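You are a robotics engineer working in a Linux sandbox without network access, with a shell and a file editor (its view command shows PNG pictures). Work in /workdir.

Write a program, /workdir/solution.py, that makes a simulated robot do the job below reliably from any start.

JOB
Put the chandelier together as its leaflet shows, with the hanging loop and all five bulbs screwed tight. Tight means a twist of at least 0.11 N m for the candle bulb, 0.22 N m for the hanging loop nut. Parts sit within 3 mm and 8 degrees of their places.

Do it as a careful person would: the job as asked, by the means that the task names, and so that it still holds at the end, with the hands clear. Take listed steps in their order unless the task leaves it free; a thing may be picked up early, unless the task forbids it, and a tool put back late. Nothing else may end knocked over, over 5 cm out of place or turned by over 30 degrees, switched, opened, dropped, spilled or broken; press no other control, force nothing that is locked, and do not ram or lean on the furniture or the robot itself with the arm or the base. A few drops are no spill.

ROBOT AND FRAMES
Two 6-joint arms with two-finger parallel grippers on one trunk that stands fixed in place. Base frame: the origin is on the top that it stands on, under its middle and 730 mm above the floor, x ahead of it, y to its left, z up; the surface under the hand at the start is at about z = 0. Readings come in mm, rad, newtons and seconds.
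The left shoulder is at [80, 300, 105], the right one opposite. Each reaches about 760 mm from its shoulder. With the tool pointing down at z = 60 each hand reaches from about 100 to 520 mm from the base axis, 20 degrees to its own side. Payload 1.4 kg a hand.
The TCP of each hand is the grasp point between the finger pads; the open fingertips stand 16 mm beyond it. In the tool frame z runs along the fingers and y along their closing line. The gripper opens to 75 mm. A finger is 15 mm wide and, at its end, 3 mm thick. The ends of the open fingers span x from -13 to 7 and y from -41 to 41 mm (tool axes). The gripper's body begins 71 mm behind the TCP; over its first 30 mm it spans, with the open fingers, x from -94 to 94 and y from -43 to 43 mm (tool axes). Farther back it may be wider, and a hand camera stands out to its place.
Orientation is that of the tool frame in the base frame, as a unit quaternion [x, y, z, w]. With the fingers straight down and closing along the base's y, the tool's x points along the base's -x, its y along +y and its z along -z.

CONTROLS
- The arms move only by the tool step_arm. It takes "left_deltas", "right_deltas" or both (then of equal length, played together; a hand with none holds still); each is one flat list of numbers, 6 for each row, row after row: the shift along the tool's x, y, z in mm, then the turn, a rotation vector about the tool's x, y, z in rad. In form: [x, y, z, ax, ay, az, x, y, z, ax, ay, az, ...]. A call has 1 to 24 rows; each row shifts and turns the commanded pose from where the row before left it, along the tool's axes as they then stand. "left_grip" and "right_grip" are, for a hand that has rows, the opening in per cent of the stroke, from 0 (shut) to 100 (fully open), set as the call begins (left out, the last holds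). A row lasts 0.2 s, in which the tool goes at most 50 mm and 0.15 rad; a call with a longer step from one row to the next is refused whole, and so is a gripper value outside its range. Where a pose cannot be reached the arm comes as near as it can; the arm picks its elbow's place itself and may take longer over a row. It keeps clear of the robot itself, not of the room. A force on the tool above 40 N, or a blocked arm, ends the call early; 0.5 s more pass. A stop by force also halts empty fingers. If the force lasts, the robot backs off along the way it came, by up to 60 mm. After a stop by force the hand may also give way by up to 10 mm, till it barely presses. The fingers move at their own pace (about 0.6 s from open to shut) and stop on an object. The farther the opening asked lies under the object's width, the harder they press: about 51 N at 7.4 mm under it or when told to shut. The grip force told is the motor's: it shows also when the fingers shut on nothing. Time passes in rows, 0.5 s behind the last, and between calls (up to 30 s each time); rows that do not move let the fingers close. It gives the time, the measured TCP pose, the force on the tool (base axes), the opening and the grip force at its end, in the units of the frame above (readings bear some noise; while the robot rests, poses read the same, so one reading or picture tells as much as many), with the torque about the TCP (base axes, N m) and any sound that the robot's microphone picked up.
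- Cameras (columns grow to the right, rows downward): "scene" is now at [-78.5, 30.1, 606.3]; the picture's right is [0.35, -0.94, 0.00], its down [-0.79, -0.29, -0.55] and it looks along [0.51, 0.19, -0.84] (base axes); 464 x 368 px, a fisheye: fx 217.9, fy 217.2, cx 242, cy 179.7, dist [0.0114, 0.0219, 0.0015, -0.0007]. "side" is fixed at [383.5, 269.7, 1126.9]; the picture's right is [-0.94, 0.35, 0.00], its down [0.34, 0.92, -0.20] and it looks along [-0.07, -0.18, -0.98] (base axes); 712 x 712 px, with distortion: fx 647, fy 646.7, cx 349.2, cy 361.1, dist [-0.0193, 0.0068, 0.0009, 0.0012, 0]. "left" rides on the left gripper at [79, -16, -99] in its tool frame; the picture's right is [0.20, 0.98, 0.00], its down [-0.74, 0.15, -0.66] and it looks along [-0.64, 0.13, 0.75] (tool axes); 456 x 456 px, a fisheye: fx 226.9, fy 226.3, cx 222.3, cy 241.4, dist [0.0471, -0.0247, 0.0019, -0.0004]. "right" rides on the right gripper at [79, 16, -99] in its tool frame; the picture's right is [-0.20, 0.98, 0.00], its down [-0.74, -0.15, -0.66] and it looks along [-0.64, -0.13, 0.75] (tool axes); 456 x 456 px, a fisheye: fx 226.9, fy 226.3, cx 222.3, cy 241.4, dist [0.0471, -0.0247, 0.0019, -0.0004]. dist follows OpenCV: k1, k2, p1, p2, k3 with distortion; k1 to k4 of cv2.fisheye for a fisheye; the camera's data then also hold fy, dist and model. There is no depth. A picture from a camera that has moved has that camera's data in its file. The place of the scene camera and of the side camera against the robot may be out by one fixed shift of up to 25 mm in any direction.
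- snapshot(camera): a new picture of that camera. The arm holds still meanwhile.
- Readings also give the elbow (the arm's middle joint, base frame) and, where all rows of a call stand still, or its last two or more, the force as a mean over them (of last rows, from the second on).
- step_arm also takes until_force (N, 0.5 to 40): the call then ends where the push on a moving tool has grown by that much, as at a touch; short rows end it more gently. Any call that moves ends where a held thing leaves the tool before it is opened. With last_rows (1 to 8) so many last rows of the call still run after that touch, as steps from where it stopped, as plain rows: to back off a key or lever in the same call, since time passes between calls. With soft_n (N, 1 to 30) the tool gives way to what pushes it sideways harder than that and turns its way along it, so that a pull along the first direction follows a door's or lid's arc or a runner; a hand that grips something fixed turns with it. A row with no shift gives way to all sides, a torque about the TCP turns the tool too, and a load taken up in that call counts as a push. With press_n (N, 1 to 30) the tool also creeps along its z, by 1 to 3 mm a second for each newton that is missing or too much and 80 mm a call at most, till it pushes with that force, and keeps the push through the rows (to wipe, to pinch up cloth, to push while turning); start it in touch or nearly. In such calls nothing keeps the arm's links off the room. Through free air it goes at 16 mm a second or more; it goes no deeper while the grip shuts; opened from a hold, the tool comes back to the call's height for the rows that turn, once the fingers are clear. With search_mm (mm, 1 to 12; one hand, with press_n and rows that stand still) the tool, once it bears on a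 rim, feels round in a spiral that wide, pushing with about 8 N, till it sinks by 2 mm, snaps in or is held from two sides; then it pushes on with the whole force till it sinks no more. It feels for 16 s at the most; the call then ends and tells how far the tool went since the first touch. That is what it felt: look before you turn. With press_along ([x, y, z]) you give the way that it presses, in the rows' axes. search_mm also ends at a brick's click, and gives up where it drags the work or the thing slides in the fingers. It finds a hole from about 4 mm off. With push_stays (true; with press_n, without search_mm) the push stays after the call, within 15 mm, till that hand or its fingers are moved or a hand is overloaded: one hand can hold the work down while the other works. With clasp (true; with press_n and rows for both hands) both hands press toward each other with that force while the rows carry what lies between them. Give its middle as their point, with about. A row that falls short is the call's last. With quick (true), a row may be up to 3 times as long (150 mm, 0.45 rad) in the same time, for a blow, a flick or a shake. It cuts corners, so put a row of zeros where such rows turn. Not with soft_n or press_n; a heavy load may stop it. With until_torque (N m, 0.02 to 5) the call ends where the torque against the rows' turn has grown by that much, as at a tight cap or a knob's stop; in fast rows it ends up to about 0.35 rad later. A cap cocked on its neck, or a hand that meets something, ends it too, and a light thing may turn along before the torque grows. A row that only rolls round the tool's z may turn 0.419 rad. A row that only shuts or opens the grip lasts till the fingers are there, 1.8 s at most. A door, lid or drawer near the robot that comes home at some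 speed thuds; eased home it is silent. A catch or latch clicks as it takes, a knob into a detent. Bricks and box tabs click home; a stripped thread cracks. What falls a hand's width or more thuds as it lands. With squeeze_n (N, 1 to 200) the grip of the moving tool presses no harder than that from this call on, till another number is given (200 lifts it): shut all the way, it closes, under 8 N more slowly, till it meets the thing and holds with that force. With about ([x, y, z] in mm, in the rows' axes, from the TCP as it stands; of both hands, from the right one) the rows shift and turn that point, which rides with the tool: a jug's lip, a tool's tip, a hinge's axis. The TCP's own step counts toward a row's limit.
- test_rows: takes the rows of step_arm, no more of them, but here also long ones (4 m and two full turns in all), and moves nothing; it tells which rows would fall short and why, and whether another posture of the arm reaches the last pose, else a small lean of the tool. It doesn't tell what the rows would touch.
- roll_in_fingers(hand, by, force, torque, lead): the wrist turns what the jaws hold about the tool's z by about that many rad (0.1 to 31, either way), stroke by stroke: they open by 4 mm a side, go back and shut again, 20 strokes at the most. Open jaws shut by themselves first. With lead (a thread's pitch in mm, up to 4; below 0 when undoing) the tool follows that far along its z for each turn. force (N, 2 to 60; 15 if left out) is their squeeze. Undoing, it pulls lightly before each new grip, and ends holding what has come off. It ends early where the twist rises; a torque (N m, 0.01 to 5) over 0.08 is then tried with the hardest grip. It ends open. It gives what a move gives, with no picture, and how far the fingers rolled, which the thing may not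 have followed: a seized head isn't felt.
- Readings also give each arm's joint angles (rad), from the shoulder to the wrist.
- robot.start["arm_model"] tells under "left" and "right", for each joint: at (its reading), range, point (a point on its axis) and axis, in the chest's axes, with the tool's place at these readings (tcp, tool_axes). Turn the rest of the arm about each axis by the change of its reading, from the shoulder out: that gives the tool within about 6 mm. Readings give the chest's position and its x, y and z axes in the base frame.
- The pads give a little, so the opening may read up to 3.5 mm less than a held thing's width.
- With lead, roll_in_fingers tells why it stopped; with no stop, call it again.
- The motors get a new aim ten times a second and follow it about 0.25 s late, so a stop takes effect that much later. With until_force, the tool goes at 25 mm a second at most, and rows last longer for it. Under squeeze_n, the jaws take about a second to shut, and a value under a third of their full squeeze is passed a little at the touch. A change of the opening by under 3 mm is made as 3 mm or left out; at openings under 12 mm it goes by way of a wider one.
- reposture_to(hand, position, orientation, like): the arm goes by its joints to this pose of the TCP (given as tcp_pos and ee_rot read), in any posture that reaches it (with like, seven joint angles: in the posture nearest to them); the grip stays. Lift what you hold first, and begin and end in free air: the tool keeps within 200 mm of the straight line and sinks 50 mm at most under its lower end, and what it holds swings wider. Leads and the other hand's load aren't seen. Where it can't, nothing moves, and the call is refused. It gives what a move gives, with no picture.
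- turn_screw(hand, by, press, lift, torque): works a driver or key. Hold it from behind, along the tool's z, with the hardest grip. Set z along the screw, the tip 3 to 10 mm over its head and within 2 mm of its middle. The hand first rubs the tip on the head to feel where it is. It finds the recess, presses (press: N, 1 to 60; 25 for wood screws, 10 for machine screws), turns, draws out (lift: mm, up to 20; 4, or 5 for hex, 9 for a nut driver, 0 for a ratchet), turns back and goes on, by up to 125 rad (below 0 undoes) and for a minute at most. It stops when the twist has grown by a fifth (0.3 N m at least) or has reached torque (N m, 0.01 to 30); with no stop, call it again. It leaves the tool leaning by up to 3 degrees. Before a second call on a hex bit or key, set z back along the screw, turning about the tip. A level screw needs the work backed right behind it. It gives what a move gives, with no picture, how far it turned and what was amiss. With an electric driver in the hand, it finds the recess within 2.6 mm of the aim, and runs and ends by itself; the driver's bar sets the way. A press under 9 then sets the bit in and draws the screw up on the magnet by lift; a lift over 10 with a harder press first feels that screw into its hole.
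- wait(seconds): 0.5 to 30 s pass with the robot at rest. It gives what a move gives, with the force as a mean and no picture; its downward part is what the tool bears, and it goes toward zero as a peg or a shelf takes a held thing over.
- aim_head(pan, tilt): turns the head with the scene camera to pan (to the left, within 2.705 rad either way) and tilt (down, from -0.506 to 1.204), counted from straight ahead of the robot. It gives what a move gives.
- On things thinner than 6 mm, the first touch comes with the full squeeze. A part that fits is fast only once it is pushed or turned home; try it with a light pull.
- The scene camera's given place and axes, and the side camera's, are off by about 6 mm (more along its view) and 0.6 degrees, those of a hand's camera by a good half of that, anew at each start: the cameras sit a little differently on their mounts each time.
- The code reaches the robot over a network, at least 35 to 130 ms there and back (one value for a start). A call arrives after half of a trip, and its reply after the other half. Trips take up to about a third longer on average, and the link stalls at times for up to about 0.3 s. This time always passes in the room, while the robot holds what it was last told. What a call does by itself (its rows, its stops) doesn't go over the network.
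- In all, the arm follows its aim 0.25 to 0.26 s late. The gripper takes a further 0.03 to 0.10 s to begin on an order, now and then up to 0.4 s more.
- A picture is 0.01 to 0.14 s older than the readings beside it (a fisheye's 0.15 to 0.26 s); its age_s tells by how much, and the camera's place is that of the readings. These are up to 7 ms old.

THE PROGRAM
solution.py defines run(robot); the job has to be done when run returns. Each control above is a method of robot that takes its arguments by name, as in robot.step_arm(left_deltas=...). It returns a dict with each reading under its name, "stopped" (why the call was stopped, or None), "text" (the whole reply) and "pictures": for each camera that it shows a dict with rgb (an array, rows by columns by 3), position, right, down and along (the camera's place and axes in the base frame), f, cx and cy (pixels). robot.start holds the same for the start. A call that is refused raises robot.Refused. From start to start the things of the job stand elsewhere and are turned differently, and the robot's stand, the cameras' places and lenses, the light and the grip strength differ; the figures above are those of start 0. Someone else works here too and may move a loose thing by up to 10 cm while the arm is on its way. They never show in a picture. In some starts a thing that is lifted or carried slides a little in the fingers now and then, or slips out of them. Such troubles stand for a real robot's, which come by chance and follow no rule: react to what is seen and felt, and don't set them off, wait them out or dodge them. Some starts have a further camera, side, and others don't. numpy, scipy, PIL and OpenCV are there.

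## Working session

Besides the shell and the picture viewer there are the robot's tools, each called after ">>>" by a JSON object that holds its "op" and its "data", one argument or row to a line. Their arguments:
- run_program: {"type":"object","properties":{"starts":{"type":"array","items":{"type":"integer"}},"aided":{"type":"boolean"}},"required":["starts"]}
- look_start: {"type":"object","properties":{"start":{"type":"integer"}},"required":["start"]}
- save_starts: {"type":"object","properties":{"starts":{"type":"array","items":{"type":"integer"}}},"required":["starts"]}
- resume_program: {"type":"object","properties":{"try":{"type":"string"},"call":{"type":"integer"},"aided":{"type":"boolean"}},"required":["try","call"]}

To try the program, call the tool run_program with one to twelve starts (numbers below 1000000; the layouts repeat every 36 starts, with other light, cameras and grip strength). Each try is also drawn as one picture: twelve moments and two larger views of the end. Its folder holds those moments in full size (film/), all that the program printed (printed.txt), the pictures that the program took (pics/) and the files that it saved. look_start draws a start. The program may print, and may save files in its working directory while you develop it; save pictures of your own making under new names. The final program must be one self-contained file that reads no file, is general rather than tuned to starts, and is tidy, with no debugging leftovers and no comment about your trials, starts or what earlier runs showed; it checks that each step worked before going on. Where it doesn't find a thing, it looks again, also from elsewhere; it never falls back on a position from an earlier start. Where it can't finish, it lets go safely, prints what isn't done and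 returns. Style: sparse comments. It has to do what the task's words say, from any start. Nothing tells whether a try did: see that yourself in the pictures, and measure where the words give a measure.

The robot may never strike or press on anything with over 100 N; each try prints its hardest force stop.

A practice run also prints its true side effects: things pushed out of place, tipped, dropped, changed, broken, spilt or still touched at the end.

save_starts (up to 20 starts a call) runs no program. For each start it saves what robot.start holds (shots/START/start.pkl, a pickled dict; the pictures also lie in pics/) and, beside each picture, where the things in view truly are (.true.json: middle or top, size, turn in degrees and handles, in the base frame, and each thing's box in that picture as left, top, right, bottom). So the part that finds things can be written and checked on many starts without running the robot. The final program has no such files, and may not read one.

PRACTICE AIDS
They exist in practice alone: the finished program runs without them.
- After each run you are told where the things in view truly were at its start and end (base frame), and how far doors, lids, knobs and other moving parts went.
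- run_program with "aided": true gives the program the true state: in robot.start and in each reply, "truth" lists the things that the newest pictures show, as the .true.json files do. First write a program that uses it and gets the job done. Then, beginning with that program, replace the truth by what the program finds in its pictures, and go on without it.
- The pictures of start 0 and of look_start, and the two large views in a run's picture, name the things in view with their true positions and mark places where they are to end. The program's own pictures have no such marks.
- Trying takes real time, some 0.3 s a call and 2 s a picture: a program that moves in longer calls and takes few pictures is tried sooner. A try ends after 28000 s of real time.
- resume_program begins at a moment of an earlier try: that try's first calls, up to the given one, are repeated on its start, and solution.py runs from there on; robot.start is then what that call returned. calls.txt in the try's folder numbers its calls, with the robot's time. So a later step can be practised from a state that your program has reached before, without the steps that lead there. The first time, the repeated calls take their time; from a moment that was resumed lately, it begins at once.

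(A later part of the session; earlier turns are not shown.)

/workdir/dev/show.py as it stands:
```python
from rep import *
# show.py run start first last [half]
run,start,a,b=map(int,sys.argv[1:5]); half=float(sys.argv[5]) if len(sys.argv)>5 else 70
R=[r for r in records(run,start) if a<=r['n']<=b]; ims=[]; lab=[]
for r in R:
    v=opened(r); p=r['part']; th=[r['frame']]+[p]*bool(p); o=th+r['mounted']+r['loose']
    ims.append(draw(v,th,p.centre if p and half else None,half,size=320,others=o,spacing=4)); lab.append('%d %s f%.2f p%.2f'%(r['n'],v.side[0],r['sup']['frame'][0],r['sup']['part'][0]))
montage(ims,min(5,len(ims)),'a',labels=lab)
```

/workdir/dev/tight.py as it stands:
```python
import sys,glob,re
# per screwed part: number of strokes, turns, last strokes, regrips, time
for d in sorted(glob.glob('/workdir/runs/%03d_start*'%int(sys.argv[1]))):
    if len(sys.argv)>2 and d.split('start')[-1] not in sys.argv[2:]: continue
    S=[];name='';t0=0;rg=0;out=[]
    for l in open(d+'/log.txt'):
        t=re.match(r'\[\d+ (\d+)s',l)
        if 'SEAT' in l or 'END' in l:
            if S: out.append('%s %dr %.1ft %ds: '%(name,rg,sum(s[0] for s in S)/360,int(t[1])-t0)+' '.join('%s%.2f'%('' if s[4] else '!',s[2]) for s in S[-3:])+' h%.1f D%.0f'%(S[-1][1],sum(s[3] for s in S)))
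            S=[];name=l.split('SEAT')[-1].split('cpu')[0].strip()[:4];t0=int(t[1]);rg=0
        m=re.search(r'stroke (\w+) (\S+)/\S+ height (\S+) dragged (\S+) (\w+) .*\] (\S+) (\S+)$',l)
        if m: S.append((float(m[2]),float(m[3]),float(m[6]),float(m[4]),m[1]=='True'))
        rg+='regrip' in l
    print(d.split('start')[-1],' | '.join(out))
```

>>> {"op": "run_program", "data": {
  "starts": [74,75,76,77,78,79]
}}

```text
start 74: the program ran to its end; ended at 3058 s after 1935 calls; force stops 0; side effects: none; picture: runs/035_start74/film.png
truly, at the start (base frame, mm): chandelier frame middle [397.0, 90.0, 115.0], turned -90.0 degrees; brass drip cup middle [485.0, 465.0, 27.0], turned -90.0 degrees; candle sleeve middle [234.0, 545.0, 12.0], turned -9.0 degrees; brass drip cup middle [485.0, 380.0, 27.0], turned -90.0 degrees; candle sleeve middle [266.0, 467.0, 40.0], turned 64.0 degrees; brass drip cup middle [485.0, 295.0, 27.0], turned -90.0 degrees; candle sleeve middle [387.0, 248.0, 40.0], turned 10.0 degrees; brass drip cup middle [400.0, 465.0, 27.0], turned -90.0 degrees; candle sleeve middle [292.0, 550.0, 12.0], turned 1.0 degrees; brass drip cup middle [400.0, 380.0, 27.0], turned -90.0 degrees; candle sleeve middle [318.0, 298.0, 40.0], turned 121.0 degrees; brass column foot middle [147.0, -231.0, 8.0], turned -128.0 degrees; wooden column vase middle [256.0, -101.0, 37.0], turned 176.0 degrees; green column ball middle [590.0, -307.0, 18.0], turned -140.0 degrees; brass column neck middle [413.0, -354.0, 8.0], turned 156.0 degrees; candle bulb middle [397.0, -89.0, 29.0], turned 88.0 degrees
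truly, at the end (base frame, mm): chandelier frame middle [393.0, 90.0, 115.0], turned -91.0 degrees; brass drip cup middle [504.0, 88.0, 99.0], turned -143.0 degrees; candle sleeve middle [284.0, 163.0, 123.0], turned 18.0 degrees; brass drip cup middle [421.0, 205.0, 99.0], turned -108.0 degrees; candle sleeve middle [417.0, -26.0, 123.0], turned -15.0 degrees; brass drip cup middle [417.0, -26.0, 99.0], turned -144.0 degrees; candle sleeve middle [421.0, 206.0, 123.0], turned 9.0 degrees; brass drip cup middle [282.0, 21.0, 99.0], turned -160.0 degrees; candle sleeve middle [282.0, 20.0, 123.0], turned 67.0 degrees; brass drip cup middle [284.0, 164.0, 99.0], turned -132.0 degrees; candle sleeve middle [503.0, 88.0, 123.0], turned 93.0 degrees; brass column foot middle [382.0, 91.0, 95.0], turned -23.0 degrees; wooden column vase middle [381.0, 90.0, 128.0], turned -146.0 degrees; green column ball middle [381.0, 91.0, 170.0], turned -155.0 degrees; brass column neck middle [382.0, 91.0, 194.0], turned 157.0 degrees; candle bulb middle [284.0, 164.0, 184.0], turned -78.0 degrees
foot: the foot doesn't lie as it seemed to
foot: the grip missed
foot: the grip missed
foot: the grip missed
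loop: it is held the wrong way

start 75: the program ran to its end; ended at 2424 s after 1629 calls; force stops 0; side effects: none; picture: runs/035_start75/film.png
truly, at the start (base frame, mm): chandelier frame middle [394.0, 93.0, 115.0], turned -91.0 degrees; brass drip cup middle [486.0, 467.0, 27.0], turned -91.0 degrees; candle sleeve middle [411.0, 562.0, 12.0], turned 179.0 degrees; brass drip cup middle [485.0, 382.0, 27.0], turned -91.0 degrees; candle sleeve middle [294.0, 252.0, 40.0], turned 1.0 degrees; brass drip cup middle [484.0, 297.0, 27.0], turned -91.0 degrees; candle sleeve middle [298.0, 316.0, 40.0], turned -177.0 degrees; brass drip cup middle [401.0, 468.0, 27.0], turned -91.0 degrees; candle sleeve middle [199.0, 105.0, 40.0], turned -76.0 degrees; brass drip cup middle [400.0, 383.0, 27.0], turned -91.0 degrees; candle sleeve middle [384.0, 291.0, 40.0], turned 81.0 degrees; brass column foot middle [271.0, -336.0, 17.0], turned -82.0 degrees; wooden column vase middle [343.0, -252.0, 37.0], turned 30.0 degrees; green column ball middle [383.0, -77.0, 29.0], turned -98.0 degrees; brass column neck middle [165.0, -159.0, 8.0], turned 116.0 degrees; candle bulb middle [567.0, -206.0, 16.0], turned 57.0 degrees
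truly, at the end (base frame, mm): chandelier frame middle [400.0, 78.0, 115.0], turned -99.0 degrees; brass drip cup middle [408.0, -41.0, 99.0], turned -168.0 degrees; candle sleeve middle [280.0, 26.0, 123.0], turned -112.0 degrees; brass drip cup middle [509.0, 61.0, 99.0], turned -142.0 degrees; candle sleeve middle [444.0, 189.0, 123.0], turned -5.0 degrees; brass drip cup middle [445.0, 189.0, 99.0], turned -106.0 degrees; candle sleeve middle [303.0, 167.0, 123.0], turned 158.0 degrees; brass drip cup middle [279.0, 25.0, 99.0], turned -168.0 degrees; candle sleeve middle [407.0, -40.0, 123.0], turned -83.0 degrees; brass drip cup middle [303.0, 167.0, 99.0], turned -92.0 degrees; candle sleeve middle [509.0, 60.0, 123.0], turned 43.0 degrees; brass column foot middle [389.0, 80.0, 95.0], turned 42.0 degrees; wooden column vase middle [388.0, 81.0, 128.0], turned 25.0 degrees; green column ball middle [388.0, 81.0, 170.0], turned -68.0 degrees; brass column neck middle [388.0, 80.0, 194.0], turned -128.0 degrees; candle bulb middle [280.0, 25.0, 184.0], turned 28.0 degrees

start 76: the program ran to its end; ended at 2299 s after 1465 calls; force stops 0; side effects: none; picture: runs/035_start76/film.png
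truly, at the start (base frame, mm): chandelier frame middle [373.0, 67.0, 115.0], turned 89.0 degrees; brass drip cup middle [487.0, 479.0, 27.0], turned -88.0 degrees; candle sleeve middle [580.0, 357.0, 12.0], turned -85.0 degrees; brass drip cup middle [489.0, 394.0, 27.0], turned -88.0 degrees; candle sleeve middle [387.0, 286.0, 40.0], turned 95.0 degrees; brass drip cup middle [492.0, 309.0, 27.0], turned -88.0 degrees; candle sleeve middle [284.0, 509.0, 40.0], turned -81.0 degrees; brass drip cup middle [402.0, 476.0, 27.0], turned -88.0 degrees; candle sleeve middle [209.0, 341.0, 40.0], turned -149.0 degrees; brass drip cup middle [404.0, 392.0, 27.0], turned -88.0 degrees; candle sleeve middle [230.0, 504.0, 40.0], turned 26.0 degrees; brass column foot middle [343.0, -115.0, 20.0], turned -88.0 degrees; wooden column vase middle [224.0, -250.0, 37.0], turned -178.0 degrees; green column ball middle [345.0, -361.0, 18.0], turned 33.0 degrees; brass column neck middle [470.0, -279.0, 20.0], turned -128.0 degrees; candle bulb middle [150.0, -146.0, 17.0], turned 12.0 degrees
truly, at the end (base frame, mm): chandelier frame middle [371.0, 57.0, 115.0], turned 81.0 degrees; brass drip cup middle [468.0, -31.0, 99.0], turned -135.0 degrees; candle sleeve middle [262.0, 74.0, 123.0], turned -77.0 degrees; brass drip cup middle [491.0, 111.0, 99.0], turned -115.0 degrees; candle sleeve middle [469.0, -31.0, 123.0], turned 73.0 degrees; brass drip cup middle [364.0, 175.0, 99.0], turned -110.0 degrees; candle sleeve middle [364.0, 175.0, 123.0], turned -145.0 degrees; brass drip cup middle [262.0, 74.0, 99.0], turned -160.0 degrees; candle sleeve middle [327.0, -53.0, 123.0], turned 109.0 degrees; brass drip cup middle [326.0, -53.0, 99.0], turned -154.0 degrees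; candle sleeve middle [492.0, 110.0, 123.0], turned -47.0 degrees; brass column foot middle [383.0, 56.0, 95.0], turned -81.0 degrees; wooden column vase middle [383.0, 55.0, 128.0], turned 150.0 degrees; green column ball middle [383.0, 56.0, 170.0], turned -169.0 degrees; brass column neck middle [383.0, 56.0, 194.0], turned -77.0 degrees; candle bulb middle [469.0, -31.0, 184.0], turned -136.0 degrees

start 77: the program ran to its end; ended at 2392 s after 1654 calls; force stops 0; side effects: none; picture: runs/035_start77/film.png
truly, at the start (base frame, mm): chandelier frame middle [397.0, 105.0, 115.0], turned -91.0 degrees; brass drip cup middle [494.0, 478.0, 27.0], turned -91.0 degrees; candle sleeve middle [235.0, 299.0, 40.0], turned -44.0 degrees; brass drip cup middle [492.0, 393.0, 27.0], turned -91.0 degrees; candle sleeve middle [208.0, 432.0, 40.0], turned -94.0 degrees; brass drip cup middle [490.0, 308.0, 27.0], turned -91.0 degrees; candle sleeve middle [216.0, 176.0, 40.0], turned -36.0 degrees; brass drip cup middle [409.0, 480.0, 27.0], turned -91.0 degrees; candle sleeve middle [272.0, 492.0, 40.0], turned -106.0 degrees; brass drip cup middle [407.0, 395.0, 27.0], turned -91.0 degrees; candle sleeve middle [185.0, 248.0, 28.0], turned 169.0 degrees; brass column foot middle [193.0, -217.0, 20.0], turned 155.0 degrees; wooden column vase middle [294.0, -215.0, 37.0], turned 168.0 degrees; green column ball middle [554.0, -191.0, 17.0], turned -63.0 degrees; brass column neck middle [279.0, -123.0, 20.0], turned -72.0 degrees; candle bulb middle [430.0, -351.0, 16.0], turned -43.0 degrees
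truly, at the end (base frame, mm): chandelier frame middle [407.0, 94.0, 115.0], turned -94.0 degrees; brass drip cup middle [303.0, 175.0, 99.0], turned -144.0 degrees; candle sleeve middle [292.0, 32.0, 123.0], turned -126.0 degrees; brass drip cup middle [291.0, 32.0, 99.0], turned -154.0 degrees; candle sleeve middle [442.0, 208.0, 123.0], turned -175.0 degrees; brass drip cup middle [424.0, -23.0, 99.0], turned -139.0 degrees; candle sleeve middle [424.0, -24.0, 123.0], turned -101.0 degrees; brass drip cup middle [517.0, 86.0, 99.0], turned -142.0 degrees; candle sleeve middle [517.0, 86.0, 123.0], turned 174.0 degrees; brass drip cup middle [442.0, 208.0, 99.0], turned -127.0 degrees; candle sleeve middle [303.0, 174.0, 123.0], turned 92.0 degrees; brass column foot middle [395.0, 96.0, 95.0], turned 124.0 degrees; wooden column vase middle [395.0, 95.0, 128.0], turned -132.0 degrees; green column ball middle [395.0, 96.0, 170.0], turned -67.0 degrees; brass column neck middle [396.0, 96.0, 194.0], turned 42.0 degrees; candle bulb middle [303.0, 174.0, 184.0], turned -38.0 degrees
bulb: the fingers don't get to it

start 78: the program ran to its end; ended at 2652 s after 1720 calls; force stops 0; side effects: none; picture: runs/035_start78/film.png
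truly, at the start (base frame, mm): chandelier frame middle [437.0, -14.0, 115.0], turned -91.0 degrees; brass drip cup middle [531.0, 360.0, 27.0], turned -91.0 degrees; candle sleeve middle [227.0, 406.0, 28.0], turned 30.0 degrees; brass drip cup middle [529.0, 275.0, 27.0], turned -91.0 degrees; candle sleeve middle [319.0, 232.0, 40.0], turned -84.0 degrees; brass drip cup middle [528.0, 190.0, 27.0], turned -91.0 degrees; candle sleeve middle [258.0, 203.0, 40.0], turned 11.0 degrees; brass drip cup middle [446.0, 361.0, 27.0], turned -91.0 degrees; candle sleeve middle [245.0, 43.0, 40.0], turned 99.0 degrees; brass drip cup middle [445.0, 276.0, 27.0], turned -91.0 degrees; candle sleeve middle [229.0, 453.0, 12.0], turned 176.0 degrees; brass column foot middle [340.0, -196.0, 20.0], turned 30.0 degrees; wooden column vase middle [152.0, -167.0, 25.0], turned 120.0 degrees; green column ball middle [408.0, -535.0, 18.0], turned 33.0 degrees; brass column neck middle [221.0, -341.0, 15.0], turned 133.0 degrees; candle bulb middle [420.0, -470.0, 17.0], turned -158.0 degrees
truly, at the end (base frame, mm): chandelier frame middle [430.0, -10.0, 115.0], turned -94.0 degrees; brass drip cup middle [540.0, -18.0, 99.0], turned -82.0 degrees; candle sleeve middle [326.0, 70.0, 123.0], turned -66.0 degrees; brass drip cup middle [326.0, 70.0, 99.0], turned -135.0 degrees; candle sleeve middle [465.0, 104.0, 123.0], turned -88.0 degrees; brass drip cup middle [448.0, -127.0, 99.0], turned -131.0 degrees; candle sleeve middle [448.0, -127.0, 123.0], turned -56.0 degrees; brass drip cup middle [465.0, 104.0, 99.0], turned -125.0 degrees; candle sleeve middle [540.0, -18.0, 123.0], turned 61.0 degrees; brass drip cup middle [315.0, -73.0, 99.0], turned -135.0 degrees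; candle sleeve middle [315.0, -73.0, 123.0], turned 144.0 degrees; brass column foot middle [418.0, -8.0, 95.0], turned 39.0 degrees; wooden column vase middle [418.0, -8.0, 128.0], turned 36.0 degrees; green column ball middle [418.0, -9.0, 170.0], turned 114.0 degrees; brass column neck middle [418.0, -9.0, 194.0], turned 23.0 degrees; candle bulb middle [465.0, 104.0, 184.0], turned 7.0 degrees
bulb: the fingers don't get to it

start 79: the program ran to its end; ended at 2474 s after 1556 calls; force stops 0; side effects: none; picture: runs/035_start79/film.png
truly, at the start (base frame, mm): chandelier frame middle [397.0, 90.0, 115.0], turned -90.0 degrees; brass drip cup middle [485.0, 465.0, 27.0], turned -90.0 degrees; candle sleeve middle [318.0, 284.0, 40.0], turned -97.0 degrees; brass drip cup middle [485.0, 380.0, 27.0], turned -90.0 degrees; candle sleeve middle [420.0, 248.0, 40.0], turned -18.0 degrees; brass drip cup middle [485.0, 295.0, 27.0], turned -90.0 degrees; candle sleeve middle [430.0, 309.0, 40.0], turned -95.0 degrees; brass drip cup middle [400.0, 465.0, 27.0], turned -90.0 degrees; candle sleeve middle [229.0, 207.0, 40.0], turned 67.0 degrees; brass drip cup middle [400.0, 380.0, 27.0], turned -90.0 degrees; candle sleeve middle [225.0, 274.0, 40.0], turned 168.0 degrees; brass column foot middle [383.0, -90.0, 20.0], turned -150.0 degrees; wooden column vase middle [154.0, -66.0, 25.0], turned 117.0 degrees; green column ball middle [344.0, -362.0, 17.0], turned 4.0 degrees; brass column neck middle [183.0, -236.0, 14.0], turned 3.0 degrees; candle bulb middle [565.0, -209.0, 17.0], turned -41.0 degrees
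truly, at the end (base frame, mm): chandelier frame middle [404.0, 86.0, 115.0], turned -93.0 degrees; brass drip cup middle [424.0, -31.0, 99.0], turned -167.0 degrees; candle sleeve middle [513.0, 81.0, 123.0], turned -128.0 degrees; brass drip cup middle [514.0, 81.0, 99.0], turned -135.0 degrees; candle sleeve middle [297.0, 162.0, 123.0], turned -7.0 degrees; brass drip cup middle [434.0, 200.0, 99.0], turned -102.0 degrees; candle sleeve middle [424.0, -31.0, 123.0], turned -133.0 degrees; brass drip cup middle [291.0, 19.0, 99.0], turned -170.0 degrees; candle sleeve middle [435.0, 201.0, 123.0], turned 56.0 degrees; brass drip cup middle [297.0, 162.0, 99.0], turned 29.0 degrees; candle sleeve middle [290.0, 19.0, 123.0], turned 85.0 degrees; brass column foot middle [392.0, 86.0, 95.0], turned -177.0 degrees; wooden column vase middle [392.0, 86.0, 128.0], turned 78.0 degrees; green column ball middle [392.0, 87.0, 170.0], turned 116.0 degrees; brass column neck middle [392.0, 86.0, 194.0], turned 122.0 degrees; candle bulb middle [435.0, 200.0, 184.0], turned 99.0 degrees
```

```bash
cd /workdir && for s in 74 75 76 77 78 79; do echo == $s; grep "TROUBLE\|TEXT\|STOPPED\|FAILED\|CRASH" runs/035_start$s/log.txt | cut -c1-170 | grep -v "STOPPED step_arm.*torque" | head -20; done; python3 dev/tight.py 35 2>&1 | tail -50
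```

```text
== 74
[62 131s] TROUBLE the foot doesn't lie as it seemed to
[135 273s] TROUBLE the grip missed
[208 410s] TROUBLE the grip missed
[275 542s] TROUBLE the grip missed
[518 900s] TROUBLE it is held the wrong way
[705 1238s] STOPPED step_arm stopped in row 21 (left hand): the held thing left the tool; the commanded pose is now the measured one
[1570 2413s] TEXT left hand out of reach, approached as far as the arm can: row 1 (row 1: the arm can't take that pose from this posture; short by 0.0 mm and 0.07 rad)
== 75
== 76
[92 170s] TEXT right hand out of reach, approached as far as the arm can: row 1 (row 1: the arm can't take that pose from this posture; short by 0.0 mm and 0.052 rad)
[342 541s] STOPPED step_arm stopped in row 7 (right hand): the held thing left the tool; the commanded pose is now the measured one
== 77
[342 499s] STOPPED step_arm stopped in row 23 (right hand): the held thing left the tool; the commanded pose is now the measured one
[941 1197s] TROUBLE the fingers don't get to it
== 78
[351 582s] STOPPED step_arm stopped in row 20 (right hand): the held thing left the tool; the commanded pose is now the measured one
[1278 1845s] TROUBLE the fingers don't get to it
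== 79
74 4 lo 13r 4.1t 505s: 0.24 0.47 0.84 h0.3 D5 | 15 b 21r 3.0t 323s: 0.28 0.30 0.74 h0.5 D-0 | 16 b 9r 3.0t 257s: 0.19 0.31 0.98 h0.7 D-0 | 17 b 8r 3.0t 194s: 0.26 0.35 0.52 h0.8 D-1 | 18 b 10r 3.0t 214s: 0.16 0.30 0.38 h0.8 D0 | 19 b 8r 3.0t 235s: 0.25 0.33 0.69 h0.9 D-0
75 4 lo 13r 4.2t 395s: 0.19 0.41 0.71 h0.3 D9 | 15 b 18r 3.0t 329s: 0.31 0.33 0.96 h0.6 D-0 | 16 b 9r 3.0t 234s: 0.24 0.27 0.85 h0.7 D-0 | 17 b 8r 3.0t 197s: 0.26 0.32 0.68 h0.9 D-2 | 18 b 11r 3.0t 268s: 0.14 0.31 0.71 h0.8 D-1 | 19 b 8r 3.0t 236s: 0.20 0.32 0.67 h0.9 D4
76 4 lo 13r 4.0t 353s: 0.36 0.34 0.74 h0.2 D12 | 15 b 12r 3.0t 274s: 0.19 0.36 0.67 h0.6 D0 | 16 b 10r 3.0t 235s: 0.19 0.31 0.61 h0.7 D1 | 17 b 8r 3.0t 231s: 0.29 0.30 0.75 h0.7 D-0 | 18 b 8r 3.0t 205s: 0.26 0.29 0.63 h0.5 D0 | 19 b 10r 3.0t 219s: 0.13 0.17 0.56 h0.9 D2
77 4 lo 13r 4.0t 354s: 0.20 0.33 0.53 h0.2 D4 | 15 b 21r 3.0t 340s: 0.24 0.32 0.60 h0.5 D-0 | 16 b 9r 3.0t 224s: 0.26 0.25 0.86 h0.6 D2 | 17 b 8r 3.0t 236s: 0.14 0.25 0.71 h0.7 D-1 | 18 b 8r 3.0t 218s: 0.29 0.34 0.83 h0.8 D3 | 19 b 10r 3.0t 244s: 0.11 0.15 0.43 h0.8 D1
78 4 lo 12r 4.0t 334s: 0.45 0.50 0.68 h0.2 D3 | 15 b 24r 3.0t 359s: 0.18 0.34 0.82 h0.7 D-2 | 16 b 9r 3.0t 254s: 0.30 0.31 0.62 h0.9 D-1 | 17 b 8r 3.0t 325s: 0.18 0.34 0.91 h0.8 D2 | 18 b 9r 3.0t 247s: 0.18 0.32 0.62 h0.9 D2 | 19 b 8r 3.0t 248s: 0.13 0.30 0.70 h0.8 D1
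79 4 lo 14r 4.1t 333s: 0.42 0.24 0.64 h0.3 D-0 | 15 b 18r 3.1t 338s: 0.24 0.25 0.74 h0.5 D-1 | 16 b 9r 3.0t 214s: 0.26 0.25 0.77 h0.7 D0 | 17 b 9r 3.1t 271s: 0.26 0.28 0.62 h0.7 D2 | 18 b 8r 3.0t 217s: 0.26 0.29 0.72 h0.7 D2 | 19 b 9r 3.0t 244s: 0.28 0.35 0.85 h0.8 D1
```

View /workdir/runs/035_start74/film.png

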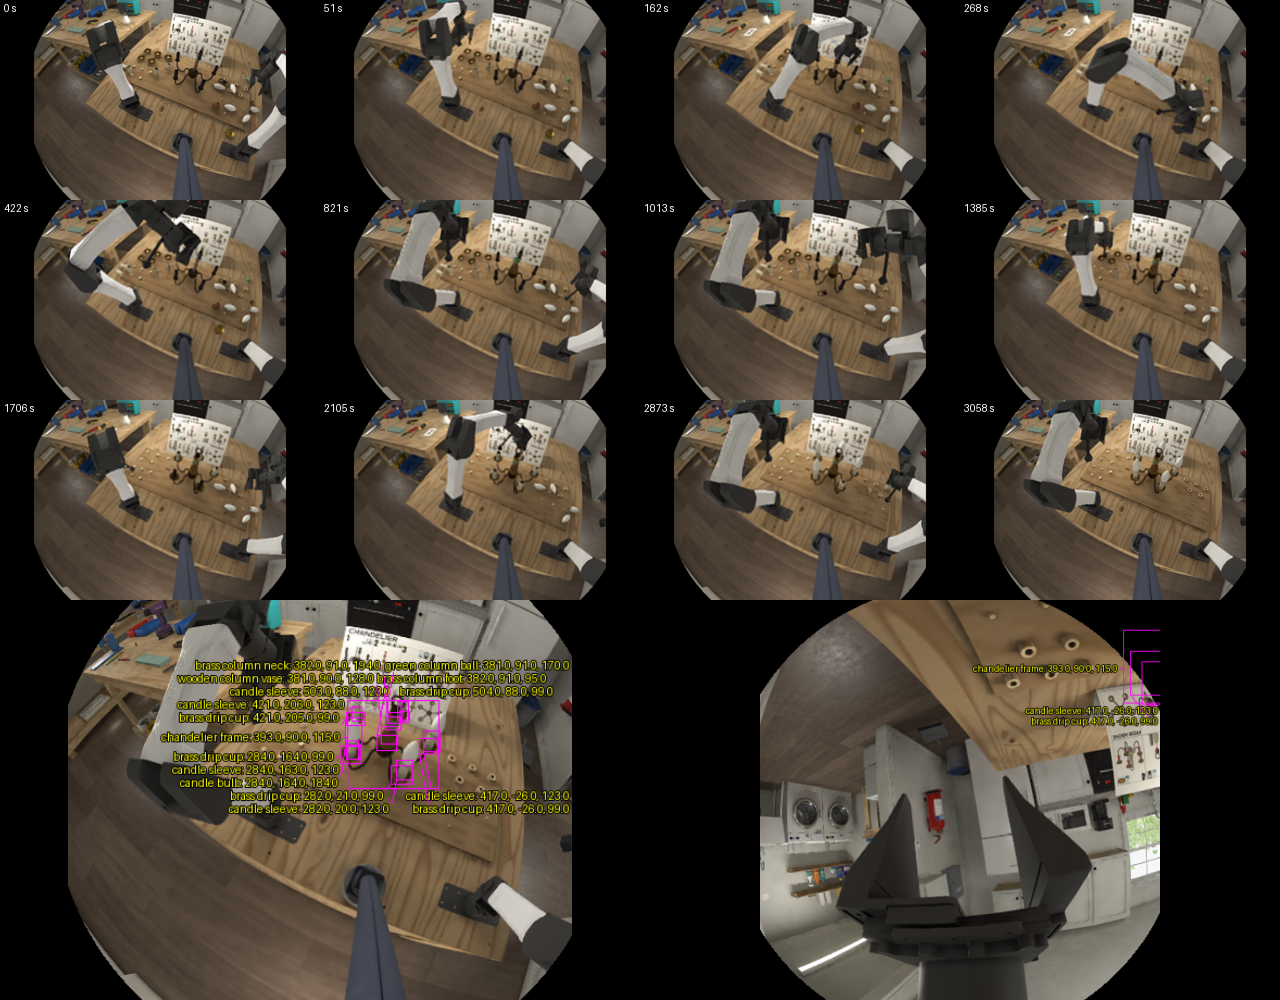

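```bash
cd /workdir && sh dev/lg 35 74 50 350 170 | grep -v "guess\|ends" | head -70
```

```text
[54 92s] found {}
[54 92s] checkpoint SEAT 0 foot cpu 16
[58 113s] inspect foot 0.94 [ 0.07 0.82 -0.43 -0. 0. 0.09] 1.04
[58 113s] PICK foot left 7.36 direct 0 [ 150.31 -229.85 7.49] 45.00
[62 131s] retry part (0.08 91) (0.10 85)
[62 131s] TROUBLE the foot doesn't lie as it seemed to
[75 162s] find on 0.00 [ -1.11 -0.84 124.92 0. 0.01 -0. ]
[125 252s] inspect foot 1.08 [-0.09 0.45 0.91 -0.02 0.01 -0.4 ] 0.05
[125 252s] PICK foot left 5.58 direct 0 [ 148.56 -160.37 8.6 ] 45.00
[128 268s] take 14 [-0.02 -1.32 -0.44 -0. 0. -0. ]
[130 269s] take 0 [-0.1 0.01 0.01 0. 0. -0. ]
[132 270s] grasp error [-0.02 1.16 -2.67 -0. 0. -0. ]
[134 271s] grasp error [-0.56 1. -0.8 0. -0.01 0. ]
[135 273s] width 48.80 54
[135 273s] TROUBLE the grip missed
[149 302s] find on 0.01 [ -0.22 0.27 126.24 0.01 -0.01 -0. ]
[198 388s] inspect foot 1.09 [-0.27 0.22 0.85 -0.02 -0.03 1.92] 0.31
[198 388s] PICK foot left 5.90 direct 0 [ 148.22 -162.88 8.53] 45.00
[201 404s] take 14 [-0.17 -1.19 -0.34 -0. 0.01 -0. ]
[203 406s] take 0 [-0.03 -0.09 -0.22 0. 0. -0. ]
[205 407s] grasp error [ 0.72 -2.1 0.53 -0.01 -0. -0. ]
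[207 408s] grasp error [-1.66 0.52 -0.95 0.01 0. -0. ]
[208 410s] width 48.80 54
[208 410s] TROUBLE the grip missed
[222 439s] find on 0.01 [ 0.81 -2.54 118.54 -0.07 0.01 0. ]
[266 522s] inspect foot 1.08 [-0.33 0.34 0.68 -0.01 -0.01 -0. ] 0.18
[266 522s] PICK foot left 6.41 direct 0 [ 150.1 -163.45 8.87] 45.00
[270 538s] take 14 [ 0.04 -0.64 -0.7 -0.01 -0. 0. ]
[272 539s] take 0 [-0.12 -0. 0.05 0. 0. -0. ]
[274 540s] grasp error [-0.02 0.41 -1.23 0. 0. -0. ]
[275 542s] width 48.80 54
[275 542s] TROUBLE the grip missed
[289 572s] find on 0.01 [ 0.17 0.31 125.94 -0.01 -0. -0. ]
[335 654s] inspect foot 1.12 [ 0.21 0.31 0.31 -0.01 -0.01 -0. ] 0.12
[335 654s] PICK foot left 6.11 direct 0 [ 150.98 -163.37 8.42] 37.50
[339 670s] take 14 [-0.07 -0.66 -0.45 -0. 0. -0. ]
[341 672s] take 0 [-0.06 0.16 0.01 0. 0. -0. ]
[343 673s] grasp error [ 2.01 -0.78 1.06 -0.01 0. 0. ]
[345 674s] grasp error [ 2.78 0.09 1.08 0. -0.02 0.01]
[346 676s] width 52.50 54
[348 678s] in hand [-0.64 -0.07 1.87 0.01 -0.01 0.01]
[348 678s] put on 3.63 release 47.60
```

```bash
cd /workdir && sh dev/lg 35 76 330 350 170; sh dev/lg 35 77 925 945 170; sh dev/lg 35 78 1262 1280 170
```

```text
[330 518s] STOPPED step_arm stopped in row 5 (right hand): the torque grew by the amount asked; the commanded pose is now the measured one
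[331 518s] retry 0 (0.22 518) (0.70 488) (0.29 302) (0.44 342)
[331 518s] stroke False 13/128 height 2.47 dragged 6.07 True [0.02 0.02] [388.61 57.37 0.52] -0.13 25.60
[333 523s] stroke True 17/19 height 2.19 dragged 0.53 True [-0.08 -0.05] [386.47 57.19 0.51] 0.11 25.60
[335 528s] stroke True 98/101 height 1.93 dragged 0.25 True [-0.01 0.05] [386.02 57.5 0.51] 0.10 25.40
[335 528s] regrip right [125. 65. 80.]
[338 535s] grasp error [ 5.2 -4.13 0.3 -0.02 0.01 -0.06]
[340 536s] grasp error [-0.59 -0.27 -1.17 -0.01 -0.01 -0.03]
[341 538s] width 35.50
[342 541s] STOPPED step_arm stopped in row 7 (right hand): the held thing left the tool; the commanded pose is now the measured one
[343 541s] retry part (0.30 113) (0.64 154)
[343 541s] stroke False 26/128 height 1.98 dragged 0.00 True [0.07 0.01] [386.36 56.16 0.51] -0.05 24.80
[345 545s] stroke True 19/19 height 1.87 dragged 0.10 True [ 0.05 -0.04] [386.09 56.97 0.51] 0.13 24.80
[347 549s] stroke True 19/19 height 1.77 dragged -0.04 True [ 0.02 -0.02] [386.2 57.41 0.51] 0.16 24.80
[349 555s] stroke True 19/19 height 1.67 dragged -0.16 True [-0.06 -0.09] [386.15 57.4 0.51] 0.13 24.80
[926 1179s] grasp error [ 1.23 -0.2 -1.71 0. 0. -0. ]
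[928 1180s] grasp error [ 0.29 0.01 0.81 0.01 0.01 -0.02]
[929 1183s] width 33.60
[931 1187s] stroke True 46/46 height 7.22 dragged 0.06 True [-0.02 -0.02] [388.95 101.3 1.21] 0.14 33.60
[931 1187s] regrip right [45. 55. 0.]
[934 1192s] grasp error [-1.4 -0.46 -2.49 -0. 0. 0.01]
[936 1193s] grasp error [ 2.44 1.24 7.68 0.01 -0.02 -0.01]
[938 1194s] grasp error [ 2.51 0.95 5.44 0.01 -0.01 -0.02]
[940 1196s] grasp error [-0.92 -0.82 -9.75 -0. 0.03 -0.03]
[941 1197s] TROUBLE the fingers don't get to it
[1263 1828s] stroke True 7/9 height 0.88 dragged -0.06 True [0.01 0.01] [421.83 -14.16 -0.04] 0.62 32.90
[1265 1832s] checkpoint SEAT 17 bulb cpu 258
[1265 1832s] PICK bulb right 2.35 direct 0 [ 602.5 -292.23 15.84] 75.00
[1267 1836s] ends 0.86 0.33 [ 601.48 -291.97 15.97]
[1267 1836s] take 14 [-0.5 0.09 0.4 -0.01 -0. 0.01]
[1269 1838s] take 0 [ 0.11 0.08 -0.42 0.01 -0. 0. ]
[1271 1840s] grasp error [ 9.74 0.93 -8.37 0.01 -0.03 -0.01]
[1273 1842s] grasp error [10.25 1.16 -8.75 0.01 -0.01 -0.01]
[1275 1843s] grasp error [ 9.27 1.04 -8.88 0.01 -0.01 -0.01]
[1277 1844s] grasp error [ 8.92 1.35 -8.89 0.01 -0.01 -0.01]
[1278 1845s] TROUBLE the fingers don't get to it
```

```bash
cd /workdir && grep -h "width .* 54$" runs/0[23]*/log.txt | awk '{print $4}' | sort -n | uniq -c | tr '\n' ';'; echo; grep -n "foot" src/c_parts.py; awk '$1>=1265 && $1<=1282' runs/035_start78/moves.txt | cut -c1-260; sh dev/lg 35 78 1278 1360 150 | grep -v "guess\|ends" | head -20; python3 dev/show.py 35 78 1267 1277
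```

```text
      1 0.00;      3 48.80;      1 48.90;      5 49.00;      6 49.10;     10 49.20;      2 49.30;      1 49.40;      2 49.50;      1 49.60;      1 49.70;      1 49.90;      1 50.20;      1 51.00;      1 51.30;      1 51.50;      1 51.70;      1 51.80;      2 52.00;      5 52.20;      3 52.30;      4 52.50;      2 52.60;      3 52.70;      3 52.80;      1 52.90;      7 53.00;      3 53.20;      1 53.30;      1 53.40;
22:    "foot": Lathe([(5.3, 0), (27, 0), (27, 9), (11, 16), (5.3, 16)], BRASS),
36:COUNTS = Counter(foot=1, vase=1, ball=1, neck=1, loop=1, cup=5, sleeve=5, bulb=5)
37:COLUMN = ("foot", "vase", "ball", "neck")
38:FINISHES = {"foot": [BRASS], "vase": [WALNUT], "ball": [GREEN], "neck": [BRASS], "loop": [BRONZE],
1265 l v20 F| q -0.32  0.17 -0.09 -0.87 -0.46 -0.38 | go     1    16  -186   170    -1    -1 | miss     5    -4    11    -7    -3    -3 | lag     7    29   -26    29   -19   -18 | band  8  9 21 25 23 16 | mm [ 0.2  2.1 -1.4] [-8.8, -0.8, -6.6]
1266 r v42 F| q  0.16  0.95 -0.85 -0.40 -0.19  1.13 | go   396  1453  -944   -81  -180  1149 | miss     7    31   -62     2    -2    -9 | lag     7    32   -20   -21   -17    12 | band  7  5 20 21 17 12 | mm [9.3 5.  2.5] [-13.9, -3.7, -4.0]
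1268 r v15 F| q  0.16  0.92 -0.68 -0.54 -0.20  1.14 | go    -3   -61   228  -142     3    23 | miss     0   -11    29    19     3     5 | lag    -8   -26     1   -30    14    10 | band  7  5 20 21 17 12 | mm [-9.8 -1.  -4.2] [14.3, 3.7, 1.7]
1270 r v15 c| q  0.16  0.92 -0.62 -0.60 -0.19  1.14 | go    -2     9    26   -77     4    -6 | miss     2   -19    -3    56    -2     9 | lag   -10    49    21   -83    19   -20 | band  7  3 18 23 17 11 | mm [-10.   -0.7   8.1] [6.5, 3.5, 12.2]
1272 r v12 c| q  0.16  0.90 -0.58 -0.63 -0.19  1.15 | go    -1     0    41   -86     0     0 | miss     2   -30    16    39     1     1 | lag   -12    79     4   -70    19   -20 | band  7  3 18 23 17 11 | mm [-10.2  -0.7   8.4] [4.8, 4.2, 13.7]
1274 r v12 c| q  0.16  0.89 -0.56 -0.65 -0.20  1.16 | go     0    23     0   -51     0     8 | miss     0   -23    -2    47     1    -1 | lag   -12    60     3   -78    19    12 | band  7  3 18 23 17 11 | mm [-8.4 -1.1  9.4] [3.3, 4.0, 9.5]
1276 r v12 c| q  0.16  0.89 -0.56 -0.65 -0.20  1.15 | go    -1    22     0   -50     0    -7 | miss     0   -22    -2    50     0     7 | lag   -13    59     1   -81    21   -19 | band  7  3 18 23 17 11 | mm [-8.8 -1.2  8.9] [0.2, 2.4, 10.2]
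1278 r v12 c| q  0.16  0.89 -0.56 -0.65 -0.20  1.16 | go     0    22     0   -48     0    -4 | miss     0   -23     1    47     1     2 | lag   -13    60     1   -78    21   -20 | band  7  3 18 23 17 11 | mm [-9.  -1.2  8.7] [6.8, 3.6, 12.3]
1280 r v20 F| q  0.16  0.88 -0.75 -0.44 -0.21  1.16 | go     0     9  -184   174    -0    -0 | miss     4    -2    18    16    -2    -8 | lag     5    35   -27    16   -15   -12 | band  7  3 18 23 17 11 | mm [-7.2  0.9 -5. ] [-13.8, -3.4, -4.0]
1281 l v40 F| q  0.23 -0.48  0.11 -0.33  0.03  0.02 | go   548  -649   183   551   494   405 | miss    13    -5    14    -3   -12    -2 | lag     4   -11    15    28    29    17 | band  8 10 22 26 23 16 | mm [-1.2  0.8 -3.2] [2.0, -0.4, 3.7]
1282 r v40 F| q -0.25 -0.50  0.09 -0.32 -0.01 -0.01 | go  -417 -1375   826   110   204 -1158 | miss    -8    13   -16    20     2    14 | lag    -5   -13    28    13    16   -19 | band  7  5 20 22 17 11 | mm [-1.5 -1.7  0.3] [2.3, 2.8, 3.6]
[1278 1845s] TROUBLE the fingers don't get to it
[1292 1876s] find on 0.13 [-8.83 4.89 12.45 0.03 0.12 -0. ]
[1333 1948s] PICK bulb right 4.53 direct 0 [ 601.8 -292.11 15.9 ] 82.50
[1335 1954s] take 14 [ 0.99 0.43 -0.7 0.01 -0.01 0.02]
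[1337 1956s] take 0 [-0.57 -0.05 0.54 -0.01 0. -0.01]
[1339 1957s] grasp error [-1.48 -1.62 -0.15 -0.01 0. -0. ]
[1341 1959s] retry part (0.24 146) (0.62 145)
[1341 1959s] grasp error [-2.15 -0.18 -1.25 -0.02 0.01 0.02]
[1342 1960s] width 32.20 34.00
[1344 1963s] in hand [ 0.12 -0.16 -0.55 0.01 -0.02 0.01]
[1344 1963s] put on 1.26 release 7.60
[1346 1973s] watch 230.00
[1348 1973s] refind [np.float64(0.46064746052202293), np.float64(0.4566380774760491)] 0.36 0.37 [ 1.33 0.02 -0.13 0. -0.03 -0. ]
[1348 1973s] enter [ -3.98 -1.46 -27.49] [-16.88 25.64] [421.85 -14.32 -0.04]
[1351 1976s] enter [ 1.82 0.08 -2.19] [ 0.86 -11.91] [421.83 -14.32 -0.03]
[1354 1978s] enter [ 0.8 -0.74 -0.64] [8.24 3.96] [421.84 -14.3 -0.04]
[1357 1980s] enter [-0.45 0.66 2.55] [12.58 5.31] [421.87 -14.36 -0.04]
```

```bash
cd /workdir && cat src/c_parts.py
```

```text
# ---------------------------------------------------------------- the chandelier and its jig

BRONZE, BLACK, STEEL, BRASS, CREAM, GLASS, WALNUT, GREEN, PINE, PLY, GREY, PAPER, SHADE, GLARE = range(14)
BOARD_TOP = 12.0
ARM_SPAN = 122.0
SOCKET_TOP, COLLAR_TOP, HUB_TOP, STEM_TOP, HOLDER_TOP = 140.0, 80.0, 75.0, 206.0, 16.2

HUB = Lathe([(0, 10.6), (12.4, 19), (23.9, 35), (30, 48), (30, 68.5), (20.4, 75), (0, 75)], BRONZE)
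STEM = Lathe([(0, 75), (4.8, 75), (4.8, 204.5), (3.5, 206), (0, 206)], STEEL)
SOCKET = Lathe([(0, 80), (9.8, 80), (9.8, 140), (7.5, 140), (5.5, 138), (5.5, 128), (0, 128)], BLACK)
COLLAR = Lathe([(0, 69.5), (4.7, 69.5), (14, 76.3), (14, 80), (0, 80)], BRONZE)
BOW = Tube([(29.2, 59.6), (36.8, 61.5), (44.3, 61.5), (51.1, 55.6), (55.3, 44), (59.6, 29.9), (66, 17.1), (73.8, 8.1),
            (83.7, 4.3), (94.6, 4.1), (105.1, 8.2), (113.6, 17.2), (119.4, 30.6), (121.9, 45.7), (122, 70)],
           3.9, BRONZE)
FRAME = Group([(HUB, EYE), (STEM, EYE),
               (Group([(SOCKET, shift(ARM_SPAN, 0, 0)), (COLLAR, shift(ARM_SPAN, 0, 0)), (BOW, EYE)], 5), EYE)])

NUT = Lathe([(5.1, 0), (13.1, 0), (13.1, 17.2), (0, 17.2), (0, 16), (5.1, 16)], BRONZE)
RING = Lathe([(15.75 + 2.9 * np.cos(a), 2.9 * np.sin(a)) for a in np.arange(10) * np.pi / 5], BRONZE)
RING_HEIGHT = 35.9
SHAPES = {
    "foot": Lathe([(5.3, 0), (27, 0), (27, 9), (11, 16), (5.3, 16)], BRASS),
    "vase": Lathe([(5.3, 0), (12.4, 0), (19.6, 5.9), (22, 15), (20.2, 25), (16.2, 36), (10.9, 50), (5.3, 50)], WALNUT),
    "ball": Lathe([(5.5, 0)] + [(19.1 * np.cos(a), 17 + 19.6 * np.sin(a)) for a in np.linspace(-1.05, 1.05, 11)]
                  + [(5.5, 34)], GREEN),
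    "neck": Lathe([(5.3, 0), (16, 0), (16, 8.9), (9, 15), (5.3, 15)], BRASS),
    "loop": Group([(NUT, EYE), (RING, shift(0, 0, RING_HEIGHT) @ turn(1, np.pi / 2))]),
    "cup": Lathe([(10.8, 0), (13.7, 0), (26, 4.7), (26, 14), (25, 14), (25, 5.3), (14, 2.7), (10.8, 2.7)], BRASS),
    "sleeve": Lathe([(10.8, 0), (12.5, 0), (12.5, 56), (10.8, 56)], CREAM),
    "bulb": Group([(Lathe([(0, -1), (2, -1), (5.4, 1), (5.4, 11), (0, 11)], STEEL), EYE),
                   (Lathe([(0, 11), (9.1, 11), (11, 15), (14.7, 24), (16.9, 34), (17.5, 44), (16.3, 54), (14.1, 64),
                           (10.1, 74), (5.3, 83), (1.7, 87.2), (0, 87.2)], GLASS), EYE)]),
}

SKINS = {kind: skin(shape) for kind, shape in SHAPES.items()}
COUNTS = Counter(foot=1, vase=1, ball=1, neck=1, loop=1, cup=5, sleeve=5, bulb=5)
COLUMN = ("foot", "vase", "ball", "neck")
FINISHES = {"foot": [BRASS], "vase": [WALNUT], "ball": [GREEN], "neck": [BRASS], "loop": [BRONZE],
            "cup": [BRASS], "sleeve": [CREAM], "bulb": [GLASS]}

BOARD_SIZE = np.array([169.5, 420.0])
PEGS = [(Lathe([(7.2, 0), (14, 0), (14, 16.2), (7.2, 16.2)], PINE),
         [(120, -215), (120, -295), (120, -375), (45, -255), (45, -335)]),
        (Lathe([(0, 0), (4, 0), (4, 10), (0, 10)], PINE), [(-40, -215), (-40, -295), (-40, -375), (-120, -255)]),
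        (Lathe([(0, 0), (8.6, 0), (8.6, 14), (0, 14)], PINE),
         [(-50.5, 250), (-50.5, 315), (-50.5, 380), (-121, 285), (-121, 350)]),
        (Lathe([(0, 0), (12.8, 0), (12.8, 8), (8, 8), (8, 14), (0, 14)], PINE),
         [(35, 290), (35, 375), (120, 205), (120, 290), (120, 375)])]
BOARD = Group([(box((*-BOARD_SIZE, -BOARD_TOP), (*BOARD_SIZE, 0), PLY), EYE)]
              + [(peg, shift(x, y, 0)) for peg, spots in PEGS for x, y in spots])

# A higher bench with things on it stands beyond the board's left end.
NEIGHBOUR = [box((-150, 538, 0), (700, 900, 145), PINE), box((-150, 630, 0), (700, 900, 380), PINE)]
LEAFLET = Block([(x, y, z) for y in (-210, 210) for x, z in ((0, 0), (0, 5), (150, 265), (158, 262), (200, 0))], PAPER)

# Sections of a finger: z, its span in x, its outer face, and its inner face at both ends of the span.
FINGER_SECTIONS = [(16, -4.7, 6.2, 3.6, 0, 0), (0.7, -18.2, 5.2, 4.1, 0, 0.1), (-47, -58.9, 7.6, 21.4, 2.6, 1.1),
                   (-62, -80, 5.9, 24, 3.9, 2)]
FINGERS = {sign: Group([(Block([(x, sign * y, z) for z, x0, x1, outer, y0, y1 in pair
                                for x, y in ((x0, y0), (x0, outer), (x1, y1), (x1, outer))], GREY), EYE)
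                        for pair in zip(FINGER_SECTIONS, FINGER_SECTIONS[1:])]) for sign in (1, -1)}
PALM = Group([(box((-94, -62, -70), (8, 62, -60), GREY), EYE), (box((-88, -46, -92), (3, 46, -70), GREY), EYE),
              (Lathe([(0, -200), (31, -200), (31, -92), (0, -92)], GREY), shift(-44, 0, 0))])


UPPER_ARM, FOREARM = rod(38, -35, 300, GREY), rod(38, -35, 285, GREY)
WRIST = Group([(rod(50, -110, 35, GREY), shift(10, 0, 0)),
               (rod(32, 30, 95, GREY), shift(0, 0, -74) @ turn(1, np.pi / 2))])
CAMERA = Group([(rod(18, -130, -95, GREY), shift(86, 0, 0)), (Tube([(-20, -126), (80, -126)], 14, GREY), EYE)])
STAND = Group([(box((-34, -101, 0), (40, 101, 18), GREY), EYE), (rod(42, 0, 140, GREY), EYE)])
MAST = Lathe([(0, 0), (70, 0), (70, 50), (42, 140), (42, 700), (0, 700)], GREY)

# The robot doesn't let a hand, as its readings place it, come within this round either stand.
GUARD = Group([(Tube([(-82, 30), (82, 30)], 46, GREY), turn(2, np.pi / 2)), (Tube([(0, 0), (0, 128)], 58, GREY), EYE)])
GUARDS = [Thing(GUARD, shift(shoulder(side) * [1, 1, 0])) for side in SIDES]


def hand_things(tool, opening, margin=0.0):
    fingers = [Thing(FINGERS[sign], tool @ shift(0, sign * opening / 2, 0), margin=margin) for sign in (1, -1)]
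    return fingers + [Thing(PALM, tool, margin=margin)]


def camera_place(side):
    return np.array([86.0, -17.0 * SIDES[side], -110.0])


def hand_balls(side, opening):
    """Balls (x, y, z, radius) that cover a hand; those far from the fingertips have room to spare."""
    finger = [(14, 1.8, [-4, 0, 4.5]), (8, 2.1, [-9, -3, 3.5]), (0, 2.4, [-15.5, -9, -3, 3.5]),
              (-10, 4.2, [-22, -14, -6, 2]), (-21, 6.2, [-30, -20, -10, 0]), (-34, 8.5, [-39, -26, -14, -2]),
              (-48, 11, [-49, -34, -19, -4]), (-62, 13, [-80, -62, -44, -25, -6])]
    balls = [(x, s * (opening / 2 + r), z, r) for s in (1, -1) for z, r, xs in finger for x in xs]
    balls += [(x, y, -76, 18) for x in (-78, -56, -32, -8) for y in (-46, -23, 0, 23, 46)]
    balls += [(-44, 0, z, 36) for z in (-115, -150, -185)]
    balls += [(x, -10 * SIDES[side], -126, 12) for x in (5, 25, 45, 65)] + [(*camera_place(side), 24)]
    return np.array(balls, float)


LINK_BALLS = {1: [(0, 0, z, 45) for z in (130, 200, 264)],
              2: [(245 * t, 0, 60 * t, 45) for t in (0.25, 0.5, 0.75, 1)],
              3: [(25, 0, -35, 38), (66, 0, -74, 46), (0, 0, -60, 42)]}
```

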